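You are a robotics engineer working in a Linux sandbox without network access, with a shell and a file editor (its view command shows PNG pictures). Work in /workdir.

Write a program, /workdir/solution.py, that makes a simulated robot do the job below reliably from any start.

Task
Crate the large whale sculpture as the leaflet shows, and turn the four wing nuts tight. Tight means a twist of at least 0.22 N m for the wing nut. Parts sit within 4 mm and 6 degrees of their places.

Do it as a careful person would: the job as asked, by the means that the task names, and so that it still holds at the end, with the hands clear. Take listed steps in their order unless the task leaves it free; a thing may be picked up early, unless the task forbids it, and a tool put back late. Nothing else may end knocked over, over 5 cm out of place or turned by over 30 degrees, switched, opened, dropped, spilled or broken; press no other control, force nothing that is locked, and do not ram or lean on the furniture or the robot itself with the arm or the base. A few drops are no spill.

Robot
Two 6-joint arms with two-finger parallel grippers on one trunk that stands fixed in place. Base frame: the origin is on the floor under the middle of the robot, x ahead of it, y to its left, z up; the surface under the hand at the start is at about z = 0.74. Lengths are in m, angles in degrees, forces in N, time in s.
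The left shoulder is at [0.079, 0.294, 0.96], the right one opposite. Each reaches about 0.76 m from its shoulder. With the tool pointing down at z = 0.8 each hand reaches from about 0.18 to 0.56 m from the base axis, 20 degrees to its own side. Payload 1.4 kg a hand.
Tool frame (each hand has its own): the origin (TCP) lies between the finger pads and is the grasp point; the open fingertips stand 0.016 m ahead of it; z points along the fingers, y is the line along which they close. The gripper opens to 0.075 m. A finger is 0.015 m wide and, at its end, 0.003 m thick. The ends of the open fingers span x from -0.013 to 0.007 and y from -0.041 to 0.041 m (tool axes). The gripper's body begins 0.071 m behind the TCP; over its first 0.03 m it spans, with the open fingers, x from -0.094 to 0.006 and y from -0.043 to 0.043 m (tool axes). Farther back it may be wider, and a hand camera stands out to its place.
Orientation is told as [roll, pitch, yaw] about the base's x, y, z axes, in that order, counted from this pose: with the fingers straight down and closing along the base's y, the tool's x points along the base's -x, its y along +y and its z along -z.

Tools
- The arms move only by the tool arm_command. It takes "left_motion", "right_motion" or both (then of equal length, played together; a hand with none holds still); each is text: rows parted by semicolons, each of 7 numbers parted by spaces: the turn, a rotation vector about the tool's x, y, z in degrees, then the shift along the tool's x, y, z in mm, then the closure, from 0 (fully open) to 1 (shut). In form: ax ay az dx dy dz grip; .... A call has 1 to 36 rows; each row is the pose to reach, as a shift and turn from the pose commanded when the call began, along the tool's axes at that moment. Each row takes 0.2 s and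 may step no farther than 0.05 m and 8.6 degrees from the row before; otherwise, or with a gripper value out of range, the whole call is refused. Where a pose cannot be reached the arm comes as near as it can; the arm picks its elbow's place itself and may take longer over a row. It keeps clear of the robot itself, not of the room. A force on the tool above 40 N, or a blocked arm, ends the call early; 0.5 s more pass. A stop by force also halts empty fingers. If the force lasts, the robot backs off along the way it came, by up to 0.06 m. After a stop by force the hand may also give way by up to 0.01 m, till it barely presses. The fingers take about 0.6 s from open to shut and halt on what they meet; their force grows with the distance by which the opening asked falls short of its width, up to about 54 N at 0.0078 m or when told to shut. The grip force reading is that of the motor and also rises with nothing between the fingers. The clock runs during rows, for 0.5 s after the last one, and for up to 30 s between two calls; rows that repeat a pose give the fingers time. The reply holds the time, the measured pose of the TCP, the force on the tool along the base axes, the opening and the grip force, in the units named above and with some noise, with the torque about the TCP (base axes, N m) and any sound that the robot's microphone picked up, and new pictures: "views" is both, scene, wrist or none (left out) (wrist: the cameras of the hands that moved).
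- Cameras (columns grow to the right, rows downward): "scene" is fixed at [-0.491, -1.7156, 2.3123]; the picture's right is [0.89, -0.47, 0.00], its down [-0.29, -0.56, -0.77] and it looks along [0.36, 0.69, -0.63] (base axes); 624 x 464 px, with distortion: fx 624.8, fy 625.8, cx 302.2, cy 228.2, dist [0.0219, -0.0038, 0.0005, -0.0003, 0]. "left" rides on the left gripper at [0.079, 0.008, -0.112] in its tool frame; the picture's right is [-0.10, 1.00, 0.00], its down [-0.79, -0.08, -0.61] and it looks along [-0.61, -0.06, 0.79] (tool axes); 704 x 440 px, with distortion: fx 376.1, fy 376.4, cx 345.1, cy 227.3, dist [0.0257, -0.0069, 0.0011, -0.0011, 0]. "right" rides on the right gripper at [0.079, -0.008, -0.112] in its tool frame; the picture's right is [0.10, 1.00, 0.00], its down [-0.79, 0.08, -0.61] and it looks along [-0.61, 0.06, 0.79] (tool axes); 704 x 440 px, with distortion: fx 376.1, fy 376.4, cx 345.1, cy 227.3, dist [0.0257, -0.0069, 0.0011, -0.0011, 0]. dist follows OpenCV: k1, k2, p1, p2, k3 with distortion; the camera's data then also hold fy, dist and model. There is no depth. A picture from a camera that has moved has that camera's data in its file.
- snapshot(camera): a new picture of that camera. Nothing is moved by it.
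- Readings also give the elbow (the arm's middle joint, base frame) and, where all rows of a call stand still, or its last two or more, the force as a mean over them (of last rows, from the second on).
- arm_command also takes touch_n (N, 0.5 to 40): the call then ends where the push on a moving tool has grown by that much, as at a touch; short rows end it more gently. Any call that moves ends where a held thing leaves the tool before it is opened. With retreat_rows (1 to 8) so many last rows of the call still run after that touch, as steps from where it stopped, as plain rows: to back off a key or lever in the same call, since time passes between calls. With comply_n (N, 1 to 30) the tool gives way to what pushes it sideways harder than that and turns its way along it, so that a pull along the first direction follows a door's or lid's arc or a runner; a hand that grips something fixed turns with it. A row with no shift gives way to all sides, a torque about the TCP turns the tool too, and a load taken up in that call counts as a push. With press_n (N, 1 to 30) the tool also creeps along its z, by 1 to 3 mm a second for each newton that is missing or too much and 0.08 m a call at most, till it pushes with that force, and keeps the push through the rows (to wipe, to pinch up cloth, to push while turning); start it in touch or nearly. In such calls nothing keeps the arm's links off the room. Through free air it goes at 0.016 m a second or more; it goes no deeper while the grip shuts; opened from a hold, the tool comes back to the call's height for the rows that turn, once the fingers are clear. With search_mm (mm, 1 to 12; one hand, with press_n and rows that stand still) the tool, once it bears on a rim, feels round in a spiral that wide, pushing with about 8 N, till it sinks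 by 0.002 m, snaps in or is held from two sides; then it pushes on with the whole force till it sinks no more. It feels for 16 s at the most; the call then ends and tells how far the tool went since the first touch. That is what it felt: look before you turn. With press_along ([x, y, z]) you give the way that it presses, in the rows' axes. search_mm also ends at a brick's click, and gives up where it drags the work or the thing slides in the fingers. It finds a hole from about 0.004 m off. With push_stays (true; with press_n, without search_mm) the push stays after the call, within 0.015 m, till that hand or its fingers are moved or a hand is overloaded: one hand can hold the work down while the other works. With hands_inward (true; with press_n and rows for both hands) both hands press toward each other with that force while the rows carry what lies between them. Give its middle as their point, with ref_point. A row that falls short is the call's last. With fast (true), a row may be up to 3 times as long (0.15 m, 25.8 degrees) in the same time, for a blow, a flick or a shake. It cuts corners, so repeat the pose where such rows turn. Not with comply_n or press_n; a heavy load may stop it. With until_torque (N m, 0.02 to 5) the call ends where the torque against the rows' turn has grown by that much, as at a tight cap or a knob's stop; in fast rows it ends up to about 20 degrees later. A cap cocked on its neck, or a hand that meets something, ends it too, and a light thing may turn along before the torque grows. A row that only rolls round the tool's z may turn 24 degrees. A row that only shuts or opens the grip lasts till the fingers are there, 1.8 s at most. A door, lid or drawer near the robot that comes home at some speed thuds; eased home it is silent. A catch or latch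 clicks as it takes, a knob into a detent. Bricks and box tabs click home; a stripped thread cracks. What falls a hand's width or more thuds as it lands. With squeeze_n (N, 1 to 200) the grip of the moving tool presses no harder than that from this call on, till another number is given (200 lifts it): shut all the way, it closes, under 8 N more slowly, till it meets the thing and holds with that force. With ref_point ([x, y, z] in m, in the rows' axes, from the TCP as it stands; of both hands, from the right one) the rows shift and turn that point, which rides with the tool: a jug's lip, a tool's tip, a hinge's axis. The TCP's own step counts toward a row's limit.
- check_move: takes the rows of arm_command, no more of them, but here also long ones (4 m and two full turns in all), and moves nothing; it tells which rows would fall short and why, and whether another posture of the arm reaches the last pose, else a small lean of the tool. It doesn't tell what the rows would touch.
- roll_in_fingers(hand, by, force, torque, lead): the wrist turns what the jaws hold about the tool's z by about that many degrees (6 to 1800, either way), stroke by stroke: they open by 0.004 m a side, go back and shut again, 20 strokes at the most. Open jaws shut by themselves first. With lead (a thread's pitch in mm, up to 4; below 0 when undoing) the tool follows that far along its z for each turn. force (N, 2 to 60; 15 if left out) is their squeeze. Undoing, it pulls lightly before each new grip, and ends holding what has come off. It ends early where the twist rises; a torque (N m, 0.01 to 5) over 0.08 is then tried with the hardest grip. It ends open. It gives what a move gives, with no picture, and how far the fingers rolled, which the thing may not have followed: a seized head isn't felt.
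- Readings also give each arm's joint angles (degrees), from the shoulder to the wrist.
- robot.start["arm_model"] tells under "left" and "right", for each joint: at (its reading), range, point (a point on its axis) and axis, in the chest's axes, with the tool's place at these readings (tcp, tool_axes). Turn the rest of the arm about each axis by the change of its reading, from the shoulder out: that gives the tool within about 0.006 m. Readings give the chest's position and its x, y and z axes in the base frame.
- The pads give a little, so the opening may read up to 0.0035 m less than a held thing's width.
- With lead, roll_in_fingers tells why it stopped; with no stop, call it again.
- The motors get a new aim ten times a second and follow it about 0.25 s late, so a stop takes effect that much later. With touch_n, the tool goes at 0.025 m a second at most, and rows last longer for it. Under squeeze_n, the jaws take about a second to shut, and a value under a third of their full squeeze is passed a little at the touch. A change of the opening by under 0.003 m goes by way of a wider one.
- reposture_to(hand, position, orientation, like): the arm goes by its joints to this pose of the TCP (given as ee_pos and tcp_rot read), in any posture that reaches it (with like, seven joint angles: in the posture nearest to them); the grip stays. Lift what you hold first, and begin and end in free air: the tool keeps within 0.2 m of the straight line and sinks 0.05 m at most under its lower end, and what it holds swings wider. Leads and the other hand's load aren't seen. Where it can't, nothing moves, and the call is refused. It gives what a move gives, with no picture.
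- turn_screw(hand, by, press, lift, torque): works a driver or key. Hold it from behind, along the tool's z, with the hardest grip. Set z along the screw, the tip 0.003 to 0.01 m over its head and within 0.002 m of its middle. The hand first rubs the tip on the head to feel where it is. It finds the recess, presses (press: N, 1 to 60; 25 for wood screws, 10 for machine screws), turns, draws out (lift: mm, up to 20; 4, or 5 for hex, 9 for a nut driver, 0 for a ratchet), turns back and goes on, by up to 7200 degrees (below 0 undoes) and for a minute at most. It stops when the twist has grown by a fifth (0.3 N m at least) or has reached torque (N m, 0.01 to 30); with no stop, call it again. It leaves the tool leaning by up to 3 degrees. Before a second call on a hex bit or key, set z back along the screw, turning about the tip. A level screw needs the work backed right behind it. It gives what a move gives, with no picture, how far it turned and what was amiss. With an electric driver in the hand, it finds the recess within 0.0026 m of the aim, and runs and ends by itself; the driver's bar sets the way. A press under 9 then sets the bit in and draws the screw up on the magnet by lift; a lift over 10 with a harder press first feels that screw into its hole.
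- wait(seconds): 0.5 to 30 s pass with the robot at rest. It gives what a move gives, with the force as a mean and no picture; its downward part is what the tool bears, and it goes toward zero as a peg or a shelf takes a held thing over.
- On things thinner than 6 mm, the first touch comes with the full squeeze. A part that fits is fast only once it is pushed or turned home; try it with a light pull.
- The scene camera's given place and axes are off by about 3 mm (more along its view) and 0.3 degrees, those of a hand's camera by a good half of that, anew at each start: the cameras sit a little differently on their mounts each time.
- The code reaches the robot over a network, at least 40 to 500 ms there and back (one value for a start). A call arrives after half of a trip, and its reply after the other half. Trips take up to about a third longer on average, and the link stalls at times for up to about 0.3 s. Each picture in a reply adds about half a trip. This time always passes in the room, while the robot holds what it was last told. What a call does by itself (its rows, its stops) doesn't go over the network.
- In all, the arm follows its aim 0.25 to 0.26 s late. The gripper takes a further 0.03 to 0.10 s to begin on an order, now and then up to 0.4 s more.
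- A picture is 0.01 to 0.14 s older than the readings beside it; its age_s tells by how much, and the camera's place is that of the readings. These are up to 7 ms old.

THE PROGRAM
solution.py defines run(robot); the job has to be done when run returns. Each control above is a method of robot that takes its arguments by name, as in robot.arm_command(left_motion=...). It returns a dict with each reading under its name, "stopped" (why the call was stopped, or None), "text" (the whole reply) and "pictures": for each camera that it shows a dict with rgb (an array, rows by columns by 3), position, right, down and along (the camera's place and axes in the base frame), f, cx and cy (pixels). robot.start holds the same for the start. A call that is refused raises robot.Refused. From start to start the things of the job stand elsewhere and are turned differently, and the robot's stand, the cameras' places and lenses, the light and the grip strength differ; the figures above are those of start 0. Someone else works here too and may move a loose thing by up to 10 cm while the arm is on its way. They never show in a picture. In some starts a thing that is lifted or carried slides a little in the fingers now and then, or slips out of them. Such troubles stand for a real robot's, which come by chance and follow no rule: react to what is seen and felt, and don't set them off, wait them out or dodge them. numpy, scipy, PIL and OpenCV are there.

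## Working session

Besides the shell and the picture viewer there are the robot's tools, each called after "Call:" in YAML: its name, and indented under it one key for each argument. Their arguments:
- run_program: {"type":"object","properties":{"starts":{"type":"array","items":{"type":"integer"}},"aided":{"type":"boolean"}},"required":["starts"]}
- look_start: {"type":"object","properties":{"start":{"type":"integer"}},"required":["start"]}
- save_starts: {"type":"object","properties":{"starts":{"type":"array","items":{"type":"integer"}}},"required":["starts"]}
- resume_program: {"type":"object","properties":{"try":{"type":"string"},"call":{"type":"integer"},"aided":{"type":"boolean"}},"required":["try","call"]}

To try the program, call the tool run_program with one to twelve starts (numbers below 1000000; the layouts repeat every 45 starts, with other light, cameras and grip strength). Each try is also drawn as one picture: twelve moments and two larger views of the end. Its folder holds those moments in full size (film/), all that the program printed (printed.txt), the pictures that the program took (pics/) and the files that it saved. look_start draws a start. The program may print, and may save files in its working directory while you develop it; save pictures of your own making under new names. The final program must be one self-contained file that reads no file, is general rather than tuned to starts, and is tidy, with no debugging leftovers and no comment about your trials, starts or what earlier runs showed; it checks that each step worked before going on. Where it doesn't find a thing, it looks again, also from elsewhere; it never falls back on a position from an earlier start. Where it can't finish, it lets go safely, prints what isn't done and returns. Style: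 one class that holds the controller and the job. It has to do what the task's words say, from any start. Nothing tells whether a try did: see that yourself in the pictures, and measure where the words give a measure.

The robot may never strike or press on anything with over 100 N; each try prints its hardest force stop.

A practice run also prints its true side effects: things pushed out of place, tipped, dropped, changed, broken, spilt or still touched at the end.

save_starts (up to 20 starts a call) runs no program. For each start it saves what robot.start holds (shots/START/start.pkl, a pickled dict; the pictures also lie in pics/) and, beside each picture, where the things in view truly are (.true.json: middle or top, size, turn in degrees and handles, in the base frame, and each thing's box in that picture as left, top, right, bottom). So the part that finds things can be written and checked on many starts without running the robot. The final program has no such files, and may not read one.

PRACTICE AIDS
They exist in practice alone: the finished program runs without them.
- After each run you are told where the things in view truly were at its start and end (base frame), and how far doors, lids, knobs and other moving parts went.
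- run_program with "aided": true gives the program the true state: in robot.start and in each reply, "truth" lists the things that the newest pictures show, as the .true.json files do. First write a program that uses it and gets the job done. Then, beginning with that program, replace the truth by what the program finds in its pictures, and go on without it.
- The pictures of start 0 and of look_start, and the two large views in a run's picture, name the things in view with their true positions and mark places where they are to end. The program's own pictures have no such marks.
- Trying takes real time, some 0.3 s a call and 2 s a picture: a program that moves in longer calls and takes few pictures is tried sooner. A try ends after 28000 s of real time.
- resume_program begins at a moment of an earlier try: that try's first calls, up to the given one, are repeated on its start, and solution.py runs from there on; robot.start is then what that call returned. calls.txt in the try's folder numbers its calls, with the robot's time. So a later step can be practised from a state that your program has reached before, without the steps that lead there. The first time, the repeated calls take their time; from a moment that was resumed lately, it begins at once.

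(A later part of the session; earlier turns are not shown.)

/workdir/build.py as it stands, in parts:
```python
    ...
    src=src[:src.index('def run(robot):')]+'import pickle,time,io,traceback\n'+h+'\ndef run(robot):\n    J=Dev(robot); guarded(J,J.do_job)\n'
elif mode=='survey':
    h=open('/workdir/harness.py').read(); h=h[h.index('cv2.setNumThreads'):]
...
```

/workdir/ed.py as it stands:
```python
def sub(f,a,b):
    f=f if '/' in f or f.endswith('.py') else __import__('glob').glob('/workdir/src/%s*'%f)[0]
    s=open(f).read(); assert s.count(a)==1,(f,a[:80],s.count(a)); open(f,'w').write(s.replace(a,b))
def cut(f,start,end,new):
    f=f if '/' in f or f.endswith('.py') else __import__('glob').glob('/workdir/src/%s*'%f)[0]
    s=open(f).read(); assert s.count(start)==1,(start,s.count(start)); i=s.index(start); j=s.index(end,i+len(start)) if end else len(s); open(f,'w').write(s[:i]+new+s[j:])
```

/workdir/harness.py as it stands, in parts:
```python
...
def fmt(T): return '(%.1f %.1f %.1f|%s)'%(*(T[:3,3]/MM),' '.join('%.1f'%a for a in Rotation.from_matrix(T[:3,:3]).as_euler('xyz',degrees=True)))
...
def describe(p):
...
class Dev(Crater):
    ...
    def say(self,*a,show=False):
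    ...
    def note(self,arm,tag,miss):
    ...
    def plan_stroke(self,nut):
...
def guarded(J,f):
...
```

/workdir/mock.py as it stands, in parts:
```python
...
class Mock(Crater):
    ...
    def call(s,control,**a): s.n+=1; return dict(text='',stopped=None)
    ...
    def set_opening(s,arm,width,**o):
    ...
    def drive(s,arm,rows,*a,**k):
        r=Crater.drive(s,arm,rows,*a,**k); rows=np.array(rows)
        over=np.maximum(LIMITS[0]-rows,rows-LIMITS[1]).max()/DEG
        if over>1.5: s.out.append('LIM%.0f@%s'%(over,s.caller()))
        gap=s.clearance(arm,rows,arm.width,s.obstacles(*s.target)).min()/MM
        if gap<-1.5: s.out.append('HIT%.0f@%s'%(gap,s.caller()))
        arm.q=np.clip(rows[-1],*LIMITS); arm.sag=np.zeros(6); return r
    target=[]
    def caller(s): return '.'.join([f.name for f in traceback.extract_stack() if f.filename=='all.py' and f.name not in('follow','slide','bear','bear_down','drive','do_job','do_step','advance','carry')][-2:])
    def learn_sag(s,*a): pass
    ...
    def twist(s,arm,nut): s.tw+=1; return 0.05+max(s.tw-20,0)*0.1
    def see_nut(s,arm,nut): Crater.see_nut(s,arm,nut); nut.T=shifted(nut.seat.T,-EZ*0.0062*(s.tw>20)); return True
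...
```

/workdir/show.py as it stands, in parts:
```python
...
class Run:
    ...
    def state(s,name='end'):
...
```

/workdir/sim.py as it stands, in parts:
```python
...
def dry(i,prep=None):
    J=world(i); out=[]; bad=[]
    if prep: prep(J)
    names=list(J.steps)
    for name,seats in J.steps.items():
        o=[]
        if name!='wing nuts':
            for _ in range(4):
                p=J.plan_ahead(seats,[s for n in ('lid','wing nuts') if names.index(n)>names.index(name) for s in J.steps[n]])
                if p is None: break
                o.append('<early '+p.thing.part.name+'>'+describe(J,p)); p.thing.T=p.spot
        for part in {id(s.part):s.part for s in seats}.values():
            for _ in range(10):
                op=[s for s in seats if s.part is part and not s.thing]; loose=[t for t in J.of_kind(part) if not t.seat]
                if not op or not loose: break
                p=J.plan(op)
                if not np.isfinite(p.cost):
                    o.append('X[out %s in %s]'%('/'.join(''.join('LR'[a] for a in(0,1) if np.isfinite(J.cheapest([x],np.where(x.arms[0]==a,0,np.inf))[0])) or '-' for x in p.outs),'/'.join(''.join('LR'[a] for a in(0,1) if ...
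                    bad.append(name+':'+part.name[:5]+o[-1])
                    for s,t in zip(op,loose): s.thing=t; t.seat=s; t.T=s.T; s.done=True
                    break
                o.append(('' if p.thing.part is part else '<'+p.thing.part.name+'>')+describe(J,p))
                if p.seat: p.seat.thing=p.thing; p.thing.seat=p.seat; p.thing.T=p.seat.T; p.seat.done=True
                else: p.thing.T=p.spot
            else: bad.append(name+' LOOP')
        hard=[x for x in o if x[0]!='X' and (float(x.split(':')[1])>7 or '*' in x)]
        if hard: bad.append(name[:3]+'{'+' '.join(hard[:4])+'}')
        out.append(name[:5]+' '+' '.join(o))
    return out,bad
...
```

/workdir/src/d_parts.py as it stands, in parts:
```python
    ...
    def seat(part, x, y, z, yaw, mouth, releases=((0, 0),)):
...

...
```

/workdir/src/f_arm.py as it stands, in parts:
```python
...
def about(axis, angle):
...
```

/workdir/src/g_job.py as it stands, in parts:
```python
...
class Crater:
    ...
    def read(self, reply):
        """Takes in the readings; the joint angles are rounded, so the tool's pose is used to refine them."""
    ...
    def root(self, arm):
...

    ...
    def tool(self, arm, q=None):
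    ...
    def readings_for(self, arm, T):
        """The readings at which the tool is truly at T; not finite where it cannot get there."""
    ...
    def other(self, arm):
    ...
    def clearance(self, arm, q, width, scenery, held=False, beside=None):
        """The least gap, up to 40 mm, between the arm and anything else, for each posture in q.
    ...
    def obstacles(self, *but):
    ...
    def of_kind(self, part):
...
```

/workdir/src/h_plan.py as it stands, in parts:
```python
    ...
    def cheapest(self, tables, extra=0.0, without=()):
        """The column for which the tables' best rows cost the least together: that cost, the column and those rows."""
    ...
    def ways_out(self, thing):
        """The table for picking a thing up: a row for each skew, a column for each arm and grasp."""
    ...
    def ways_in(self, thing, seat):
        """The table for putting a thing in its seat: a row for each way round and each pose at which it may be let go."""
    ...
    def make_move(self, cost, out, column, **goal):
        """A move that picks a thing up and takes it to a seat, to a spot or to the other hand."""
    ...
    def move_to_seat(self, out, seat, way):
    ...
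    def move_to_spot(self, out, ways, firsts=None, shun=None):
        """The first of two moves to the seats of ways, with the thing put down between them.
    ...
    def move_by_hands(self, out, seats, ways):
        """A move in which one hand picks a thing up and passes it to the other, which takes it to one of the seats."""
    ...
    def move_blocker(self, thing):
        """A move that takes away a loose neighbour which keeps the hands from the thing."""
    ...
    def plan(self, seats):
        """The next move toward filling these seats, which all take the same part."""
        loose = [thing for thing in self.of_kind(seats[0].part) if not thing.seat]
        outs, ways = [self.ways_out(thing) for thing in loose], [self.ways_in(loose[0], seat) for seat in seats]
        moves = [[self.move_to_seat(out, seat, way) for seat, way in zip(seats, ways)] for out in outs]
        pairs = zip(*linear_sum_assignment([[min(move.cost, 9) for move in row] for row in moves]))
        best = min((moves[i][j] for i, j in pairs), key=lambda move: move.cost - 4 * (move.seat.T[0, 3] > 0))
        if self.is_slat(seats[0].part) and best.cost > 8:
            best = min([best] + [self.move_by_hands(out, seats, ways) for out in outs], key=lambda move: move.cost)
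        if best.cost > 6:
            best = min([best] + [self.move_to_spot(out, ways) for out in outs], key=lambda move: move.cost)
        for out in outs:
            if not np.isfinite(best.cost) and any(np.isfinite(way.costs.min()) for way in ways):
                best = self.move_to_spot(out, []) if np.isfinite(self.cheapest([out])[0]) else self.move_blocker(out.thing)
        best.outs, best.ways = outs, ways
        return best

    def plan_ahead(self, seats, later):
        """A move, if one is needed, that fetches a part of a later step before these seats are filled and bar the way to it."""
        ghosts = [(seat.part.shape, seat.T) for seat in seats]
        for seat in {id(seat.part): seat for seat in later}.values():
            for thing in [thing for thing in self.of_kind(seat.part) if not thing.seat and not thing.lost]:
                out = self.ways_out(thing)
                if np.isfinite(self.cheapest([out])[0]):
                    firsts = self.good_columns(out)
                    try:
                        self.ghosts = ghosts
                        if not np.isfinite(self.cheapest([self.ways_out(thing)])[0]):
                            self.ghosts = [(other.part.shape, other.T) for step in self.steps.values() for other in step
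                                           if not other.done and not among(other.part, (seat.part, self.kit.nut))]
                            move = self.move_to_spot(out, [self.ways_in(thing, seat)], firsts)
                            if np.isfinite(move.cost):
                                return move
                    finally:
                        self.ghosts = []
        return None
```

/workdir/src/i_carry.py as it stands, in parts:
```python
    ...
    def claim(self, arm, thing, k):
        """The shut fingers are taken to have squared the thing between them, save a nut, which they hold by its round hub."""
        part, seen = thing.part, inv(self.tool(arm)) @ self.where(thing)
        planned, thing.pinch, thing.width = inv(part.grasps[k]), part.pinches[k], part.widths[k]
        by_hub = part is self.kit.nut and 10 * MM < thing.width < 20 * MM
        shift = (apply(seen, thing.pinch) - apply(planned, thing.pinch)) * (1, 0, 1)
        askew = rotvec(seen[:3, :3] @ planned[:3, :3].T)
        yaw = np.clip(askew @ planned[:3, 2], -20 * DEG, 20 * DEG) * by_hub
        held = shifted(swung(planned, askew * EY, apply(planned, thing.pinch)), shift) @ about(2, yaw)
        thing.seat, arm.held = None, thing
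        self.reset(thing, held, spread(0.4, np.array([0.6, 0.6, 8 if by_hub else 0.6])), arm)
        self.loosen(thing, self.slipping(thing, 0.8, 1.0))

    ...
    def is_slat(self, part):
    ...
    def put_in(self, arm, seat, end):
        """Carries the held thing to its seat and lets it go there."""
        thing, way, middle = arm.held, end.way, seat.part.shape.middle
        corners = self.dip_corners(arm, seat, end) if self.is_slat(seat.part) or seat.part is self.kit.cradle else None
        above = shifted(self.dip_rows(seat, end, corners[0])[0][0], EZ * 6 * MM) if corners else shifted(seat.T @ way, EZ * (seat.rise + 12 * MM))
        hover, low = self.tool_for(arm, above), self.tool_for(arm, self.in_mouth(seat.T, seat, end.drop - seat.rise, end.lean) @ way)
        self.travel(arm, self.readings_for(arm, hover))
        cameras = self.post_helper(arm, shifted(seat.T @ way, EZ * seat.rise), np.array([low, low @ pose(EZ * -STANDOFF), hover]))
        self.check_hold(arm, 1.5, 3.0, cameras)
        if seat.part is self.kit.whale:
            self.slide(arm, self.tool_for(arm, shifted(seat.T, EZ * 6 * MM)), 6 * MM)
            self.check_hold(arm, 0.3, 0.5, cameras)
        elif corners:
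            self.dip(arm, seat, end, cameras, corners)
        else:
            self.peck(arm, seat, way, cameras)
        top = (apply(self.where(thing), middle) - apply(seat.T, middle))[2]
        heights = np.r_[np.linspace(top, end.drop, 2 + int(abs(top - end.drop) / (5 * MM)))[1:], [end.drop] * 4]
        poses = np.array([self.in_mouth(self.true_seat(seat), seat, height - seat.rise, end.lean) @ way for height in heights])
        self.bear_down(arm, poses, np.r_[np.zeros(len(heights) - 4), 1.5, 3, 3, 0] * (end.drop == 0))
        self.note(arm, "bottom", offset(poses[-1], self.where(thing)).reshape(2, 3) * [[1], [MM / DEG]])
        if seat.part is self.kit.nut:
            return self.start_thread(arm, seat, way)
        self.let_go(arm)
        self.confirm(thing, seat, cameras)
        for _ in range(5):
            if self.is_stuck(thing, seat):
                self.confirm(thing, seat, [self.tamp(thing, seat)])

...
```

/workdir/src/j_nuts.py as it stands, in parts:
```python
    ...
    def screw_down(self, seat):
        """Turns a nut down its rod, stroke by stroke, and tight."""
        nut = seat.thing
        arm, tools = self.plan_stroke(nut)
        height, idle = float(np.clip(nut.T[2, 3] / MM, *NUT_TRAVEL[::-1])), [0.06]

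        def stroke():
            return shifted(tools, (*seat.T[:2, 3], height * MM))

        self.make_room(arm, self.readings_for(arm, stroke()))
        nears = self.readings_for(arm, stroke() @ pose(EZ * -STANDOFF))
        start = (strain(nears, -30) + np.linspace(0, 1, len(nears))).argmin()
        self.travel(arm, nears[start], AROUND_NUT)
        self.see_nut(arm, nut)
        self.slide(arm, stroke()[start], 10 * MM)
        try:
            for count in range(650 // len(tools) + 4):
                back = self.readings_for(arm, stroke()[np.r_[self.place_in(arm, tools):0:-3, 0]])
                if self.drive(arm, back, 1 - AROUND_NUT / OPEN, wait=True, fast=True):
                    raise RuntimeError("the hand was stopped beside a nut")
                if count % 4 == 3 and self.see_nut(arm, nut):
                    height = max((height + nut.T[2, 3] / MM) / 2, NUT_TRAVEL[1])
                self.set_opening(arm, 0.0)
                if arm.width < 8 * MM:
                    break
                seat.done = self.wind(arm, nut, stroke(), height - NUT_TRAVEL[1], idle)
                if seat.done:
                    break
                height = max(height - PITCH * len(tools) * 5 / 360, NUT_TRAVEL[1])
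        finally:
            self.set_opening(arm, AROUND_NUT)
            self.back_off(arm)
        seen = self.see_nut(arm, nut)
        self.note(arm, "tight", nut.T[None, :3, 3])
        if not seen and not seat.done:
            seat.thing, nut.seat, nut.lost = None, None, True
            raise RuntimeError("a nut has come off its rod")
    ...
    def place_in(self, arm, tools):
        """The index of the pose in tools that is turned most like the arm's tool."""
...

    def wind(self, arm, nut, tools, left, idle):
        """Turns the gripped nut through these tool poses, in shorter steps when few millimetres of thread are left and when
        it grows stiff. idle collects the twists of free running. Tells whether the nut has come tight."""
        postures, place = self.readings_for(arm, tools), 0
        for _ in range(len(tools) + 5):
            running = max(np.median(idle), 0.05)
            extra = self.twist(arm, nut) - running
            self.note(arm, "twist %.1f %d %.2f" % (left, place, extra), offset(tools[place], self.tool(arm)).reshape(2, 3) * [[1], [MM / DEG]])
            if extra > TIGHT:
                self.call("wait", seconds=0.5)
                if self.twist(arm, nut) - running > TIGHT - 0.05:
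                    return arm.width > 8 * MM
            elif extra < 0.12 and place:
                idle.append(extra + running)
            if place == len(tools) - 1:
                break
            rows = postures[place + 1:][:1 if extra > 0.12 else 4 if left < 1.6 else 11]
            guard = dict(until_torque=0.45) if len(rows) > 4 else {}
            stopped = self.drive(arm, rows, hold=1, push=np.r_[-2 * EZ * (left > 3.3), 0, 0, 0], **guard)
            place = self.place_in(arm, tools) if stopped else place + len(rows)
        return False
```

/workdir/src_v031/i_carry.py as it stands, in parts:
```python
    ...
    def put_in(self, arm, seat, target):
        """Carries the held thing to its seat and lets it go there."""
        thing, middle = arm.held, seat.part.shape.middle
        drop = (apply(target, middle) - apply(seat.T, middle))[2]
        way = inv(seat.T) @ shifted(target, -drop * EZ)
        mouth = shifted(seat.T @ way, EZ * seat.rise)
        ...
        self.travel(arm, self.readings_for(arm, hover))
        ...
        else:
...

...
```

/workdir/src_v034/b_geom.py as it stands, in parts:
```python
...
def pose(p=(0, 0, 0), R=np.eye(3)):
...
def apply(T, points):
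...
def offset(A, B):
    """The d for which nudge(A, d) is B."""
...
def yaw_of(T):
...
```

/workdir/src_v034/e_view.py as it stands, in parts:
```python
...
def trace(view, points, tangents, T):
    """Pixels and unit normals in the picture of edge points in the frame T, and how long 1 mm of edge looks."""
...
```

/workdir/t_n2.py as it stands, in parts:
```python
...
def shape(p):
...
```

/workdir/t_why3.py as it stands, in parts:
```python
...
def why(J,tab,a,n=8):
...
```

```bash
cd /workdir; cat > tw.sh <<'E'
#!/bin/bash
grep -v "  track\|settle\|search" runs/$1/trace.txt | sed -n '/MOVE nut/,$p' | awk '{ if ($3=="twist") { if ($5==0) printf "\n   %s left %s:", $1,$4; printf " %s", $6; t=1 } else { if (t) printf "\n"; t=0; print substr($0,1,150) } }'
E
chmod +x tw.sh; ./tw.sh 038_start52; cat tmp/mock_all.txt | cut -c1-300
```

```text
[401 772] MOVE nut (-149.5 104.8 -25.9|0.0 0.1 53.8) l18/18:1.9 pinch [0. 0. 6.] to (63.0 118.0 106.9|0.0 0.0 0.0)
[409 789] grip w 14.6
[413 796] peck [ 1.8 -0.1 17.7] [ 1.8 -0.2 17.9] F [ 1. -1.  0.] w 14.6
[417 802] peck [ 0.1 -0.2 -5. ] [ 0.1 -0.2 -5. ] F [-1. -0.  4.] w 14.6
[418 804] swing [-1.  -1.7 -0.6] F [2. 2. 3.] w 14.6
[419 806] bottom [ 0.1 -0.2 -1.1] [ 0.3 -0.7 -0.2] F [-5.  1.  2.] w 14.6
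[422 810] STROKE left (63.0 118.0 106.9|0.0 0.0 45.0) 145 tilt 35

   [428 left 6.2: -0.08 -0.01 0.06 -0.02
   [433 left 5.8: -0.07 0.01 -0.02 0.02
   [438 left 5.4: -0.10 -0.05 0.01 0.02
[447 867] tight [ 63.  118.  105.1] F [-2.  2. -1.] w 52.5
[447 867] TROUBLE RuntimeError('a nut is not yet down and tight') advance
[447 867] STROKE left (63.0 118.0 105.1|-0.1 -0.1 51.1) 145 tilt 35

   [452 left 4.4: -0.12 -0.00 0.01 -0.01
   [457 left 4.0: -0.07 0.04 0.04 0.01
   [462 left 3.6: -0.03 0.01 -0.03 0.02
   [468 left 2.9: -0.10 -0.03 -0.01 0.02
   [473 left 2.5: -0.12 -0.01 0.02 -0.01
   [478 left 2.1: -0.06 0.01 -0.06 0.01
   [483 left 1.7: -0.09 -0.04 0.01 -0.01
   [489 left 1.2: -0.13 0.03 -0.02 0.01 -0.06 -0.02 0.01 -0.03 -0.04
   [499 left 0.8: -0.05 0.03 0.00 -0.04 0.01 -0.05 -0.02 0.05 -0.05
[512 1004] tight [ 63.2 117.8 100.7] F [-2.  2. -1.] w 52.7
[512 1004] TROUBLE RuntimeError('a nut is not yet down and tight') advance
[512 1004] STROKE left (63.2 117.8 100.7|0.6 -0.0 50.4) 145 tilt 35

   [517 left 0.0: -0.10 0.03 0.25 0.21 0.14 0.09 0.41 0.44
[529 1026] tight [ 63.3 118.5 100.5] F [ 2. -1. -0.] w 51.7
[529 1026] MOVE nut (-158.4 -182.2 -26.2|0.0 0.0 9.1) r6/6:3.1 pinch [ 0.  0. 13.] to (63.0 -118.0 106.9|0.0 0.0 0.0)
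[539 1043] grip w 35.1
[544 1055] peck [-2.   3.9 12.9] [-2.  4. 13.] F [-2. -1.  0.] w 35.1
[548 1062] peck [ 0.3  0.2 -4.4] [ 0.3  0.2 -4.3] F [0. 1. 5.] w 35.1
[549 1064] swing [ 0.9 -2.   0.1] F [1. 4. 6.] w 35.1
[550 1065] bottom [-0.6  0.4  1.2] [ 0.1  0.2 -0.2] F [-1.  0. -0.] w 35.1
[553 1069] STROKE right (63.0 -118.0 106.9|0.0 0.0 -135.0) 165 tilt 10

   [558 left 6.2: -0.42 -0.10 0.02 -0.04
   [563 left 5.7: -0.08 -0.01 -0.06 -0.04
   [568 left 5.3: -0.07 -0.01 -0.05 -0.04
   [575 left 4.6: -0.13 0.02 0.02 0.02
   [580 left 4.1: -0.07 -0.06 0.01 -0.00
   [585 left 3.6: -0.08 -0.01 -0.00 0.02
   [590 left 3.1: -0.05 -0.01 0.01 -0.00
   [596 left 2.6: -0.07 0.03 -0.01 0.01
   [601 left 2.1: -0.08 -0.04 -0.00 0.01
   [606 left 1.7: -0.03 0.00 -0.02 -0.01
   [611 left 1.2: -0.05 0.01 0.01 0.02 0.00 -0.01 -0.01 -0.00 0.04 -0.00
   [623 left 0.6: -0.05 0.00 0.02 -0.02 0.03 0.02 -0.01 -0.02 -0.01 0.00
   [634 left 0.1: -0.04 0.03 -0.02 0.01 0.05 0.26 0.36 0.41 0.42
[647 1277] tight [  63.  -117.8  100.8] F [-1. -0. -1.] w 51.8
[647 1277] MOVE nut (-94.8 -192.9 -26.0|-0.1 -0.0 116.5) r0/0:1.1 pinch [0. 0. 6.] to (-63.0 -118.0 106.9|0.0 0.0 0.0)
[653 1290] grip w 14.9
[657 1297] peck [ 2.1 -1.3 12.2] [ 2.1 -1.3 12.2] F [-2. -1. -1.] w 14.9
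[661 1303] peck [-0.5  0.2 -4.3] [-0.5  0.2 -4.3] F [ 0. -0.  4.] w 14.7
[662 1305] swing [-1.2  2.2  0. ] F [ 2. -4.  5.] w 14.7
[663 1307] bottom [ 0.4 -0.2  0.5] [0.8 0.4 0.4] F [1. 0. 3.] w 14.7
[666 1314] STROKE right (-63.0 -118.0 106.9|0.0 0.0 96.0) 165 tilt 0

   [672 left 6.2: -0.01 0.02 -0.01 -0.03
   [677 left 5.7: -0.04 -0.03 -0.01 -0.05
   [682 left 5.3: -0.07 0.02 -0.04 -0.01
   [688 left 4.2: -0.07 -0.04 -0.01 -0.04
   [693 left 3.7: -0.09 0.02 -0.01 0.01
   [698 left 3.2: -0.05 -0.00 -0.01 -0.02
   [703 left 2.8: -0.07 -0.02 0.02 -0.03
   [709 left 2.5: -0.08 0.04 -0.00 0.00
   [714 left 2.0: -0.02 -0.02 0.00 -0.00
   [719 left 1.6: -0.09 -0.01 0.01 -0.04 0.01 -0.01 -0.01 0.03 -0.02 -0.03
   [730 left 1.1: 0.01 -0.01 -0.02 -0.04 0.04 0.04 0.00 0.00 -0.01 -0.00
   [742 left 0.4: -0.03 0.02 -0.00 0.02 0.01 0.02 -0.02 0.03 0.08 0.11
   [753 left 0.0: 0.22 0.34 0.38 0.45 0.49
[762 1522] tight [ -62.9 -118.   101.4] F [ 0.  0. -1.] w 51.8
[762 1522] MOVE nut (-141.3 17.9 -26.3|0.0 0.0 45.6) l12/12:1.5 pinch [0. 0. 6.] to (-63.0 118.0 106.9|0.0 0.0 0.0)
[771 1542] grip w 14.9
[776 1554] peck [-1.3  1.4 11.8] [-1.3  1.4 11.8] F [-1. -0.  0.] w 14.8
[781 1561] peck [ 0.7  1.  -6.5] [ 0.7  1.  -6.4] F [0. 0. 4.] w 14.8
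[782 1563] swing [ 0.7  1.2 -0.1] F [-1. -3.  1.] w 14.7
[783 1565] bottom [-0.4  0.4 -1.1] [ 0.  -0.4  0.2] F [ 2.  1. -2.] w 14.7
[786 1569] STROKE left (-63.0 118.0 106.9|0.0 0.0 -135.0) 165 tilt 0

   [791 left 6.2: -0.07 0.00 0.01 -0.01
   [796 left 5.7: -0.07 -0.01 -0.04 -0.04
   [801 left 5.3: -0.09 0.05 -0.05 -0.05
   [807 left 4.7: -0.07 0.05 0.00 -0.04
   [812 left 4.2: -0.01 0.01 -0.05 0.00
   [817 left 3.7: 0.01 -0.02 -0.02 0.02
   [822 left 3.2: -0.09 -0.02 -0.03 -0.00
   [828 left 2.6: -0.01 -0.00 0.00 0.01
   [833 left 2.1: -0.01 -0.02 -0.02 -0.01
   [838 left 1.7: -0.05 -0.03 -0.05 -0.00
   [843 left 1.2: -0.03 0.02 -0.01 0.01 0.02 -0.01 0.02 0.01 0.02 -0.00
   [855 left 0.6: -0.03 0.01 0.03 0.02 0.01 0.01 0.01 0.02 -0.04 -0.02
   [866 left 0.2: -0.07 -0.04 0.11 0.29 0.44 0.45 0.44
[878 1771] tight [-63.  118.  100.1] F [-0.  1. -1.] w 52.0
[879 1775] end cpu 33 wall 2316
16 FAIL 3s 43 cr:r50s15/48 !!(no hand can bring a whale to its place@advance)
18 OK 33s 641 sh:l60/60v75L tamp-r
23 OK 32s 659 lo:r48/48v78L tamp-r sh:l36><82,78/30 HIT-13@hand_over HIT-13@hand_over HIT-14@hand_over.back_off sh:l54><41,92/6 HIT-12@hand_over HIT-13@hand_over HIT-14@hand_over.back_off
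25 OK 28s 654 lo:r48/48v78L tamp-r sh:l12><63,63/42 HIT-2@hand_over.travel HIT-13@hand_over HIT-13@hand_over HIT-14@hand_over.back_off
27 OK 33s 670 lo:r48/48v78L tamp-r sh:r60/60v75 tamp-r sh:l36><58,92/6 HIT-11@hand_over HIT-13@hand_over HIT-14@hand_over.back_off nu:l12/12 HIT-2@peck.is_caught
34 FAIL 22s 503 po:l57s15/42 HIT-4@put_in lo:r60><87,53/78v78L HIT-13@hand_over.travel HIT-13@hand_over HIT-13@hand_over HIT-14@hand_over.back_off tamp-r sh:l60/60v56 HIT-2@look_at.travel lo:r0><48,35/78v34L HIT-12@hand_over.travel HIT-13@hand_over HIT-13@hand_over HIT-14@hand_over.back_off nu:l6/6 
35 OK 35s 705 lo:r48/48v78L tamp-r sh:l36><82,78/30 HIT-13@hand_over HIT-13@hand_over HIT-14@hand_over.back_off sh:l54><41,92/6 HIT-11@hand_over HIT-13@hand_over HIT-14@hand_over.back_off
0 OK 29s 582 po:r18/18 nohelp lo:l0/0 nohelp sh:l12><88,53/30 HIT-13@hand_over HIT-13@hand_over HIT-14@hand_over.back_off lo:l0/0 nohelp sh:l30/30v31 nohelp
1 OK 26s 587 nu:r0/0 HIT-2@peck.is_caught nu:r30s15/30 LIM3@let_go.back_off LIM3@back_off.arrive
2 OK 29s 630 sh:l18><77,44/42 HIT-5@hand_over.travel HIT-13@hand_over HIT-13@hand_over HIT-14@hand_over.back_off nu:r0/0 HIT-2@peck.is_caught
3 OK 26s 611 sh:l12><88,53/30 HIT-13@hand_over HIT-13@hand_over HIT-14@hand_over.back_off sh:l18><77,44/42 HIT-5@hand_over.travel HIT-13@hand_over HIT-13@hand_over HIT-14@hand_over.back_off
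5 OK 25s 607 sh:l12><88,53/30 HIT-13@hand_over HIT-13@hand_over HIT-14@hand_over.back_off lo:l18/18 nohelp sh:l18><77,44/42 HIT-5@hand_over.travel HIT-13@hand_over HIT-13@hand_over HIT-14@hand_over.back_off
7 OK 27s 584 lo:r36/36v19 HIT-8@pick.travel HIT-7@pick.travel
8 OK 26s 598 po:r18/18 HIT-8@put_in HIT-4@let_go.back_off nu:r0/0 HIT-2@peck.is_caught
9 OK 29s 591 cr:l36/36 nohelp sh:l12><88,53/30 HIT-13@hand_over HIT-13@hand_over HIT-14@hand_over.back_off lo:l6/6 nohelp nu:r0/0 HIT-2@peck.is_caught
10 OK 25s 625 sh:l36><82,78/30 HIT-13@hand_over HIT-13@hand_over HIT-14@hand_over.back_off sh:l54><41,86/0 HIT-11@hand_over HIT-13@hand_over HIT-14@hand_over.back_off nu:r0/0 HIT-2@peck.is_caught
11 OK 36s 647 sh:l12><88,53/30 HIT-13@hand_over HIT-13@hand_over HIT-14@hand_over.back_off sh:l18><77,44/42 HIT-5@hand_over.travel HIT-13@hand_over HIT-13@hand_over HIT-14@hand_over.back_off nu:r0/0 HIT-2@peck.is_caught
12 OK 31s 659 lo:r42/42v75L tamp-r sh:l54><41,86/0 HIT-11@hand_over HIT-13@hand_over HIT-14@hand_over.back_off nu:r0/0 HIT-2@peck.is_caught
13 OK 31s 639 cr:l48/48 nohelp sh:l12><88,53/30 HIT-13@hand_over HIT-13@hand_over HIT-14@hand_over.back_off sh:l18><77,44/42 HIT-5@hand_over.travel HIT-13@hand_over HIT-13@hand_over HIT-14@hand_over.back_off
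14 OK 27s 583 lo:l6/6 nohelp nu:r0/0 HIT-2@peck.is_caught
15 OK 30s 643 sh:l12><88,53/30 HIT-13@hand_over HIT-13@hand_over HIT-14@hand_over.back_off sh:l36><59,56/30 HIT-13@hand_over HIT-13@hand_over HIT-14@hand_over.back_off sh:l18><77,44/42 HIT-5@hand_over.travel HIT-13@hand_over HIT-13@hand_over HIT-14@hand_over.back_off nu:r0/0 HIT-2@peck.is_caught
17 OK 28s 579 cr:l42/42 nohelp sh:l60/60v75 nohelp tamp-r nu:r0/0 HIT-2@peck.is_caught
19 OK 29s 611 sh:l30><81,53/18 HIT-5@hand_over.travel HIT-13@hand_over HIT-13@hand_over HIT-14@hand_over.back_off nu:r0/0 HIT-2@peck.is_caught
20 OK 24s 606 cr:l30/30 nohelp sh:l18><77,44/42 HIT-5@hand_over.travel HIT-13@hand_over HIT-13@hand_over HIT-14@hand_over.back_off
21 OK 21s 581
22 FAIL 31s 575 lo:r48/48v75L tamp-r sh:l12><88,53/30 HIT-13@hand_over HIT-13@hand_over HIT-14@hand_over.back_off sh:l18><57,63/42 HIT-5@hand_over.travel HIT-13@hand_over HIT-13@hand_over HIT-14@hand_over.back_off nu:r0/0 HIT-2@peck.is_caught nu:l48s15/48 !!(no hand can bring a nut to its place@adva
24 OK 31s 654 sh:l12><88,53/30 HIT-13@hand_over HIT-13@hand_over HIT-14@hand_over.back_off sh:l18><57,63/42 HIT-5@hand_over.travel HIT-13@hand_over HIT-13@hand_over HIT-14@hand_over.back_off nu:r0/0 HIT-2@peck.is_caught
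26 OK 30s 605 sh:l12><88,53/30 HIT-13@hand_over HIT-13@hand_over HIT-14@hand_over.back_off sh:l36><58,86/0 HIT-11@hand_over HIT-13@hand_over HIT-14@hand_over.back_off
28 OK 27s 605 po:r24/24 HIT-22@put_in HIT-19@let_go.back_off po:r42/42 HIT-3@pick.travel sh:l12><88,53/30 HIT-13@hand_over HIT-13@hand_over HIT-14@hand_over.back_off sh:l18><77,44/42 HIT-5@hand_over.travel HIT-13@hand_over HIT-13@hand_over HIT-14@hand_over.back_off nu:r0/0 HIT-2@peck.is_caught
29 OK 25s 608 sh:l18><77,44/42 HIT-5@hand_over.travel HIT-13@hand_over HIT-13@hand_over HIT-14@hand_over.back_off nu:r0/0 HIT-2@peck.is_caught nu:l54s15/54 LIM18@put_in.travel LIM18@travel.arrive HIT-19@travel.arrive LIM18@put_in.peck HIT-20@put_in.peck LIM18@put_in.peck HIT-11@peck.is_caught LIM8@p
30 OK 29s 601 sh:l12><88,53/30 HIT-13@hand_over HIT-13@hand_over HIT-14@hand_over.back_off
31 OK 32s 673 lo:r48/48v75L tamp-r sh:l48><79,81/18 HIT-5@hand_over.travel HIT-13@hand_over HIT-13@hand_over HIT-14@hand_over.back_off nu:r18s15/18 LIM3@put_in.travel LIM11@let_go.back_off LIM11@back_off.arrive HIT-2@screw_down.travel nu:r0/0 HIT-2@peck.is_caught
32 FAIL 9s 148 po:r36s12/36 !!(list index out of range@advance.advance)
33 OK 28s 617 sh:l12><88,53/30 HIT-13@hand_over HIT-13@hand_over HIT-14@hand_over.back_off sh:l30><65,62/24 HIT-12@hand_over HIT-13@hand_over HIT-14@hand_over.back_off nu:r0/0 HIT-2@peck.is_caught nu:r0/0 HIT-2@peck.is_caught
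36 OK 30s 607 cr:l48s24/48 nohelp sh:r60/60v56 !!(there is no clear way for the right arm@carry.put_in.travel) nu:r0/0 HIT-2@peck.is_caught
37 OK 32s 602 sh:l12><88,53/30 HIT-13@hand_over HIT-13@hand_over HIT-14@hand_over.back_off sh:l12><90,90/24 HIT-13@hand_over HIT-13@hand_over HIT-14@hand_over.back_off nu:r0/0 HIT-2@peck.is_caught
38 OK 36s 666 sh:l12><88,53/30 HIT-13@hand_over HIT-13@hand_over HIT-14@hand_over.back_off sh:l18><77,44/42 HIT-5@hand_over.travel HIT-13@hand_over HIT-13@hand_over HIT-14@hand_over.back_off nu:r0/0 HIT-2@peck.is_caught
39 OK 28s 611 sh:l12><88,53/30 HIT-13@hand_over HIT-13@hand_over HIT-14@hand_over.back_off lo:l18/18 nohelp sh:l18><77,44/42 HIT-5@hand_over.travel HIT-13@hand_over HIT-13@hand_over HIT-14@hand_over.back_off
40 OK 29s 623 sh:l12><88,53/30 HIT-13@hand_over HIT-13@hand_over HIT-14@hand_over.back_off sh:l18><77,44/42 HIT-5@hand_over.travel HIT-13@hand_over HIT-13@hand_over HIT-14@hand_over.back_off nu:r0/0 HIT-2@peck.is_caught
41 OK 30s 580 lo:l12/12 nohelp sh:l30/30v75 nohelp tamp-r lo:l6/6 nohelp sh:l30/30v31 nohelp nu:r0/0 HIT-2@peck.is_caught nu:r0/0 HIT-2@peck.is_caught
42 OK 42s 578 cr:l36/36 nohelp sh:l54/54v56 nohelp nu:r6s30/6 LIM3@put_in.travel LIM3@put_in.peck LIM3@put_in.peck LIM3@put_in LIM3@put_in.start_thread nu:r12s45/12 LIM7@put_in.travel LIM7@put_in.peck LIM7@put_in.peck LIM7@put_in LIM7@put_in.start_thread
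43 OK 44s 670 sh:l12><88,53/30 HIT-13@hand_over HIT-13@hand_over HIT-14@hand_over.back_off sh:l18><83,53/30 HIT-13@hand_over HIT-13@hand_over HIT-14@hand_over.back_off
44 OK 35s 658 po:r60/60 HIT-18@put_in HIT-18@let_go.back_off sh:l36><82,78/30 HIT-13@hand_over HIT-13@hand_over HIT-14@hand_over.back_off
```

```bash
cd /workdir && grep -h "end cpu" runs/034_start*/trace.txt | awk '{print $2,$5,$7; s+=$7} END {print s}' | tr '\n' ';'; echo; for d in runs/034_start*; do stat -c '%w %y' $d/trace.txt | awk '{print substr($2,1,8), substr($5,1,8)}'; done | tr '\n' ';'; python - <<'E'
from ed import *
sub('mock.py',"""        if gap<-1.5: s.out.append('HIT%.0f@%s'%(gap,s.caller()))""","""        if gap<-1.5:
            o=s.other(arm); far=np.radians([-90,-22,106,78,90,0]); g2=s.clearance(arm,rows,arm.width,[],beside=far).min()/MM; g3=s.clearance(arm,rows,arm.width,s.obstacles(*s.target),beside=far).min()/MM
            kind='self' if g2<gap+0.1 else 'thing' if g3<gap+0.1 else 'arm'
            if not(kind=='arm' and gap>-15 and 'hand_over' in s.caller()) and not('is_caught' in s.caller() and gap>-3): s.out.append('HIT%.0f%s@%s'%(gap,kind,s.caller()))""")
sub('i_','''        planned, thing.pinch, thing.width = inv(part.grasps[k]), part.pinches[k], part.widths[k]
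''','''        thing.grasp, thing.pinch, thing.width, planned = part.grasps[k], part.pinches[k], part.widths[k], inv(part.grasps[k])
''')
sub('i_','''        thing, way, middle = arm.held, end.way, seat.part.shape.middle
''','''        thing, middle = arm.held, seat.part.shape.middle
        way = end.way @ about(2, yaw_of(thing.grasp @ thing.T) * (seat.part is self.kit.nut))
''')
E
timeout 500 python mock.py "[28,44]" & timeout 500 python mock.py "[7,8,29]"; wait
```

```text
692] 177 808;499] 54 605;2357] 127 5190;2619] 134 6136;767] 123 864;1821] 140 3627;918] 100 1060;442] 62 566;2198] 116 4445;1523] 141 2898;2454] 137 5245;2088] 155 4426;35870;
03:31:13 03:44:41;03:31:13 03:41:18;03:31:12 04:57:41;03:31:32 05:13:48;03:31:36 03:45:59;03:31:33 04:32:00;03:31:56 03:49:36;03:31:13 03:40:38;03:31:31 04:45:36;03:31:55 04:20:13;03:31:57 04:59:22;03:31:54 04:45:40;7 OK 45s 584 lo:r36/36v19 HIT-8arm@pick.travel HIT-7arm@pick.travel
28 OK 47s 605 po:r24/24 HIT-22thing@put_in HIT-19thing@let_go.back_off po:r42/42 HIT-3thing@pick.travel
8 OK 38s 598 po:r18/18 HIT-8thing@put_in HIT-4thing@let_go.back_off
44 OK 44s 659 po:r60/60 HIT-18thing@put_in HIT-18thing@let_go.back_off
29 OK 37s 606
```

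```bash
cd /workdir && cat > e4.py <<'E'
from ed import *
cut('h_','        loose = [thing for thing in self.of_kind(seats[0].part) if not thing.seat]','    def plan_ahead','''        outs = [self.ways_out(thing) for thing in self.of_kind(seats[0].part) if not thing.seat]
        ways = [self.ways_in(outs[0].thing, seat) for seat in seats]
        for out in outs:
            out.ways = [Record(**{**vars(way), "thing": out.thing, "costs": way.costs.copy(), "checked": way.checked.copy()})
                        for way in ways]
        moves = [[self.move_to_seat(out, seat, way) for seat, way in zip(seats, out.ways)] for out in outs]
        pairs = zip(*linear_sum_assignment([[min(move.cost, 9) for move in row] for row in moves]))
        best = min((moves[i][j] for i, j in pairs), key=lambda move: move.cost - 4 * (move.seat.T[0, 3] > 0))
        if self.is_slat(seats[0].part) and best.cost > 8:
            best = min([best] + [self.move_by_hands(out, seats, out.ways) for out in outs], key=lambda move: move.cost)
        if best.cost > 6:
            best = min([best] + [self.move_to_spot(out, out.ways) for out in outs], key=lambda move: move.cost)
        for out in outs:
            if not np.isfinite(best.cost) and any(np.isfinite(way.costs.min()) for way in out.ways):
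                best = self.move_to_spot(out, []) if np.isfinite(self.cheapest([out])[0]) else self.move_blocker(out.thing)
        return best

''')
sub('sim.py',"""                    o.append('X[out""","""                    p.outs=[J.ways_out(t) for t in loose]; p.ways=[J.ways_in(loose[0],s) for s in op]
                    o.append('X[out""")
sub('j_','''np.r_[self.place_in(arm, tools):0:-3, 0]''','''np.r_[self.place_in(arm, tools):0:-4, 0]''')
sub('j_','''                if count % 4 == 3 and self.see_nut(arm, nut):
                    height = max((height + nut.T[2, 3] / MM) / 2, NUT_TRAVEL[1])
                self.set_opening(arm, 0.0)
                if arm.width < 8 * MM:
                    break
                seat.done = self.wind(arm, nut, stroke(), height - NUT_TRAVEL[1], idle)
                if seat.done:
                    break
''','''                if count % 4 == 3 or missed:
                    if self.see_nut(arm, nut):
                        height = max((height + nut.T[2, 3] / MM) / 2, NUT_TRAVEL[1])
                    elif missed > 1:
                        break
                seat.done = self.wind(arm, nut, stroke(), height - NUT_TRAVEL[1], idle)
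                if seat.done:
                    break
                missed = missed + 1 if arm.width < 8 * MM else 0
''')
sub('j_','''        height, idle = float(np.clip(nut.T[2, 3] / MM, *NUT_TRAVEL[::-1])), [0.06]
''','''        height, idle, missed = float(np.clip(nut.T[2, 3] / MM, *NUT_TRAVEL[::-1])), [0.06], 0
''')
cut('j_','    def wind(',None,'''    def wind(self, arm, nut, tools, left, idle):
        """Grips the nut and turns it through these tool poses, in shorter steps when few millimetres of thread are left and
        when it grows stiff. idle collects the twists of free running. Tells whether the nut has come tight."""
        postures, place = self.readings_for(arm, tools), 0
        self.set_opening(arm, 0.0)
        for _ in range(len(tools) + 5):
            running = max(np.median(idle), 0.05)
            extra = self.twist(arm, nut) - running
            self.note(arm, "twist %.1f %d %.2f" % (left, place, extra), offset(tools[place], self.tool(arm)).reshape(2, 3) * [[1], [MM / DEG]])
            if extra > TIGHT:
                self.call("wait", seconds=0.5)
                if self.twist(arm, nut) - running > TIGHT - 0.05:
                    return arm.width > 8 * MM
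            elif extra < 0.12 and place:
                idle.append(extra + running)
            if place == len(tools) - 1:
                break
            last = min(place + (1 if extra > 0.12 else 7 if left < 0.9 else 11 if left < 2 else len(tools)), len(tools) - 1)
            rows = postures[np.r_[place + 3:last:3, last]]
            guard = dict(until_torque=0.5) if len(rows) > 4 else {}
            stopped = self.drive(arm, rows, hold=1, push=np.r_[-2 * EZ * (left > 3.3), 0, 0, 0], fast=len(rows) > 1, **guard)
            place = self.place_in(arm, tools) if stopped else last
        return False
''')
s=open('build.py').read()
s=s.replace("elif mode=='survey':","""elif mode=='noscrew':
    h=open('/workdir/harness.py').read(); h=h[h.index('cv2.setNumThreads'):]
    src=src[:src.index('def run(robot):')]+'import pickle,time,io,traceback\\n'+h+'''
class NoScrew(Dev):
    def screw_down(self,seat):
        arm,_=self.plan_stroke(seat.thing); self.say('SEE',self.see_nut(self.last_arm,seat.thing),fmt(seat.thing.T)); seat.done=True
    def start_thread(self,arm,*a):
        self.last_arm=None; Dev.start_thread(self,arm,*a); self.last_arm=arm
def run(robot):
    J=NoScrew(robot); guarded(J,J.do_job)
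'''
elif mode=='survey':""")
open('build.py','w').write(s)
E
python e4.py; timeout 500 python mock.py "[28,44,'036_start93']" & timeout 500 python mock.py "[8,42,'036_start96']"; wait
```

```text
8 OK 29s 628
28 OK 32s 638
44 OK 29s 691
42 OK 37s 609 cr:l36/36 nohelp sh:l54/54v56 nohelp
036_start96 FAIL 25s 565 nu:r6/6 !!(no hand can bring a nut to its place@advance)
036_start93 OK 32s 642
```

```bash
cd /workdir && cat > t1.py <<'E'
from t_why3 import *
for s in range(90,102):
    J=Run('036_start%d'%s).state('survey'); o=[]
    for t in J.of_kind(J.kit.nut):
        out=J.ways_out(t); c,col,_=J.cheapest([out]); o.append('%s %s'%((apply(inv(J.root(J.right)),t.T[:3,3])[:2]/MM).round(),H.describe(J.make_move(c,out,col,spot=pose())) if np.isfinite(c) else 'X'))
        if not np.isfinite(c):
            print(fmt(t.T))
            for a in (0,1): why(J,out,a,3)
    print(s,*o)
E
python t1.py; python mock.py "['036_start96']" v | tail -22
```

```text
90 [166.  10.] r24s15R*:5.2 [527. 138.] l6*:1.4 [ 220. -148.] l6s15*:3.5 [ 482. -347.] r0*:1.0
(-128.9 -119.6 -25.9|0.1 -0.0 23.2)
left feasible 471 of 9158
  tilt 42 row 5 pinch [-13.5   0.   13. ] w 4 z [-0.25 -0.62 -0.74] y [ 0.93 -0.37 -0.  ] room 4 j3 gaps none/base/rest [ 6.  6. -8.] cost inf
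  tilt 36 row 1 pinch [ 0.  0. 13.] w 36 z [ 0.36 -0.46 -0.81] y [0.79 0.62 0.  ] room 11 j3 gaps none/base/rest [ -1.  -3. -10.] cost inf
  tilt 37 row 12 pinch [ 0.  0. 13.] w 36 z [ 0.38 -0.46 -0.8 ] y [ 0.73  0.68 -0.04] room 14 j3 gaps none/base/rest [ -8.  -8. -11.] cost inf
right feasible 1790 of 9158
  tilt 18 row 0 pinch [ 0.  0. 13.] w 36 z [ 0.12 -0.28 -0.95] y [0.92 0.39 0.  ] room 20 j3 gaps none/base/rest [ 5. -0.  2.] cost inf
  tilt 30 row 3 pinch [0. 0. 6.] w 16 z [ 0.3   0.4  -0.87] y [-0.8  0.6  0. ] room 10 j3 gaps none/base/rest [-1. -2. -1.] cost inf
  tilt 36 row 3 pinch [0. 0. 6.] w 16 z [ 0.35  0.47 -0.81] y [-0.8  0.6  0. ] room 8 j3 gaps none/base/rest [ 2. -2. -2.] cost inf
91 [ 279. -457.] r0*:0.9 [ 277. -279.] X [558.   4.] l30*:1.7 [278. -16.] r18s15*:4.6
92 [ 305. -117.] l6*:1.2 [ 399. -384.] r0*:1.1 [ 629. -273.] r30R*:2.3 [ 319. -288.] r6*:1.6
93 [275. -19.] l0*:1.5 [ 214. -108.] l6*:1.1 [275. -63.] r0*:1.1 [ 239. -291.] r0*:1.6
(207.2 -2.7 -26.0|-0.0 0.0 122.9)
left feasible 32 of 9158
  tilt 69 row 12 pinch [13.5  0.  13. ] w 4 z [ 0.79 -0.49 -0.36] y [0.58 0.78 0.22] room 4 j3 gaps none/base/rest [-31. -31. -31.] cost inf
  tilt 74 row 14 pinch [13.5  0.  13. ] w 4 z [ 0.63 -0.72 -0.28] y [0.75 0.49 0.44] room 5 j3 gaps none/base/rest [-36. -36. -36.] cost inf
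  tilt 73 row 18 pinch [13.5  0.  13. ] w 4 z [ 0.85 -0.44 -0.3 ] y [0.53 0.73 0.43] room 8 j3 gaps none/base/rest [-33. -36. -33.] cost inf
right feasible 108 of 9158
  tilt 58 row 13 pinch [ 0.  0. 13.] w 36 z [ 0.71  0.46 -0.53] y [-0.54  0.84 -0.  ] room 5 j3 gaps none/base/rest [ -8. -17. -18.] cost inf
  tilt 59 row 7 pinch [ 0.  0. 13.] w 36 z [ 0.72  0.47 -0.51] y [-0.54  0.84 -0.  ] room 8 j3 gaps none/base/rest [-11. -18. -18.] cost inf
  tilt 61 row 8 pinch [ 0.  0. 13.] w 36 z [ 0.73  0.48 -0.48] y [-0.54  0.84 -0.  ] room 12 j3 gaps none/base/rest [-16. -21. -19.] cost inf
94 [ 383. -141.] r0*:0.9 [ 603. -250.] r18s15*:4.1 [380.  29.] r0*:1.0 [728. -67.] X
95 [226. -47.] r18*:1.6 [215.   8.] l12*:1.3 [ 193. -116.] r14s13R*:5.0 [ 250. -202.] r0*:1.5
(201.4 -47.6 -26.3|-0.1 0.0 77.4)
left feasible 15 of 9158
  tilt 77 row 17 pinch [ 0.  0. 13.] w 36 z [ 0.82 -0.53 -0.23] y [ 0.53  0.85 -0.08] room 3 j3 gaps none/base/rest [-57. -57. -57.] cost inf
  tilt 77 row 11 pinch [ 0.  0. 13.] w 36 z [ 0.82 -0.53 -0.22] y [ 0.54  0.84 -0.04] room 4 j3 gaps none/base/rest [-59. -59. -59.] cost inf
  tilt 78 row 2 pinch [ 0.  0. 13.] w 36 z [ 0.87 -0.45 -0.21] y [ 0.46  0.89 -0.  ] room 5 j3 gaps none/base/rest [-60. -60. -60.] cost inf
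right feasible 142 of 9158
  tilt 54 row 6 pinch [-13.5   0.   13. ] w 4 z [ 0.68  0.43 -0.59] y [-0.54  0.84 -0.  ] room 3 j3 gaps none/base/rest [ 5. -8. -5.] cost inf
  tilt 60 row 6 pinch [-13.5   0.   13. ] w 4 z [ 0.73  0.46 -0.5 ] y [-0.54  0.84 -0.  ] room 18 j3 gaps none/base/rest [-11. -15. -11.] cost inf
  tilt 63 row 10 pinch [-13.5   0.   13. ] w 4 z [ 0.57  0.69 -0.45] y [-0.82  0.53 -0.22] room 10 j3 gaps none/base/rest [-15. -15. -15.] cost inf
96 [365. -40.] r0*:0.9 [324. 244.] l0*:1.1 [729. -65.] X [373. 392.] l0*:0.9
97 [ 352. -206.] r0*:1.0 [306.   5.] l0*:1.1 [297.  92.] r0*:1.0 [ 289. -196.] r6*:1.2
98 [256. 110.] l0*:1.1 [554. -12.] r30*:1.7 [580. 134.] l30*:2.1 [ 515. -278.] r0*:1.0
99 [ 289. -121.] r0*:1.0 [233.  15.] r0*:1.0 [547. 119.] l18*:1.3 [ 607. -182.] r24*:2.2
100 [ 310. -383.] r0*:1.6 [260. -47.] r6*:1.2 [529.  31.] r24*:1.9 [ 568. -344.] r12*:1.4
101 [328. -31.] r0*:1.0 [ 413. -320.] r0*:1.0 [ 332. -188.] r6*:1.1 [273. -99.] r0*:1.0
036_start96 FAIL 23s 565 
   cr:r42R*:5.2 
   cr:r12/12:1.2 
   cr:l60s28/54:6.8 
   wh:l55/55:3.5 
   po:l42/42:2.4 
   po:r42/42:2.7 
   po:r18/18:0.1 
   po:r42/42:0.3 
   lo:l18/18:0.9 
   lo:l60/60v56:6.2 
   sh:l30/30:0.8 
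   sh:l54/54v56:4.9 
   lo:l18/18:0.1 
   lo:l60/60v16:4.8 
   sh:l18/18:0.1 
   sh:l54/54v16:2.3 
   li:r36/36:1.2 
   nu:l30/30:2.5 
   nu:l0/0:0.9 
   nu:r6/6:1.1 !!(no hand can bring a nut to its place@advance)
```

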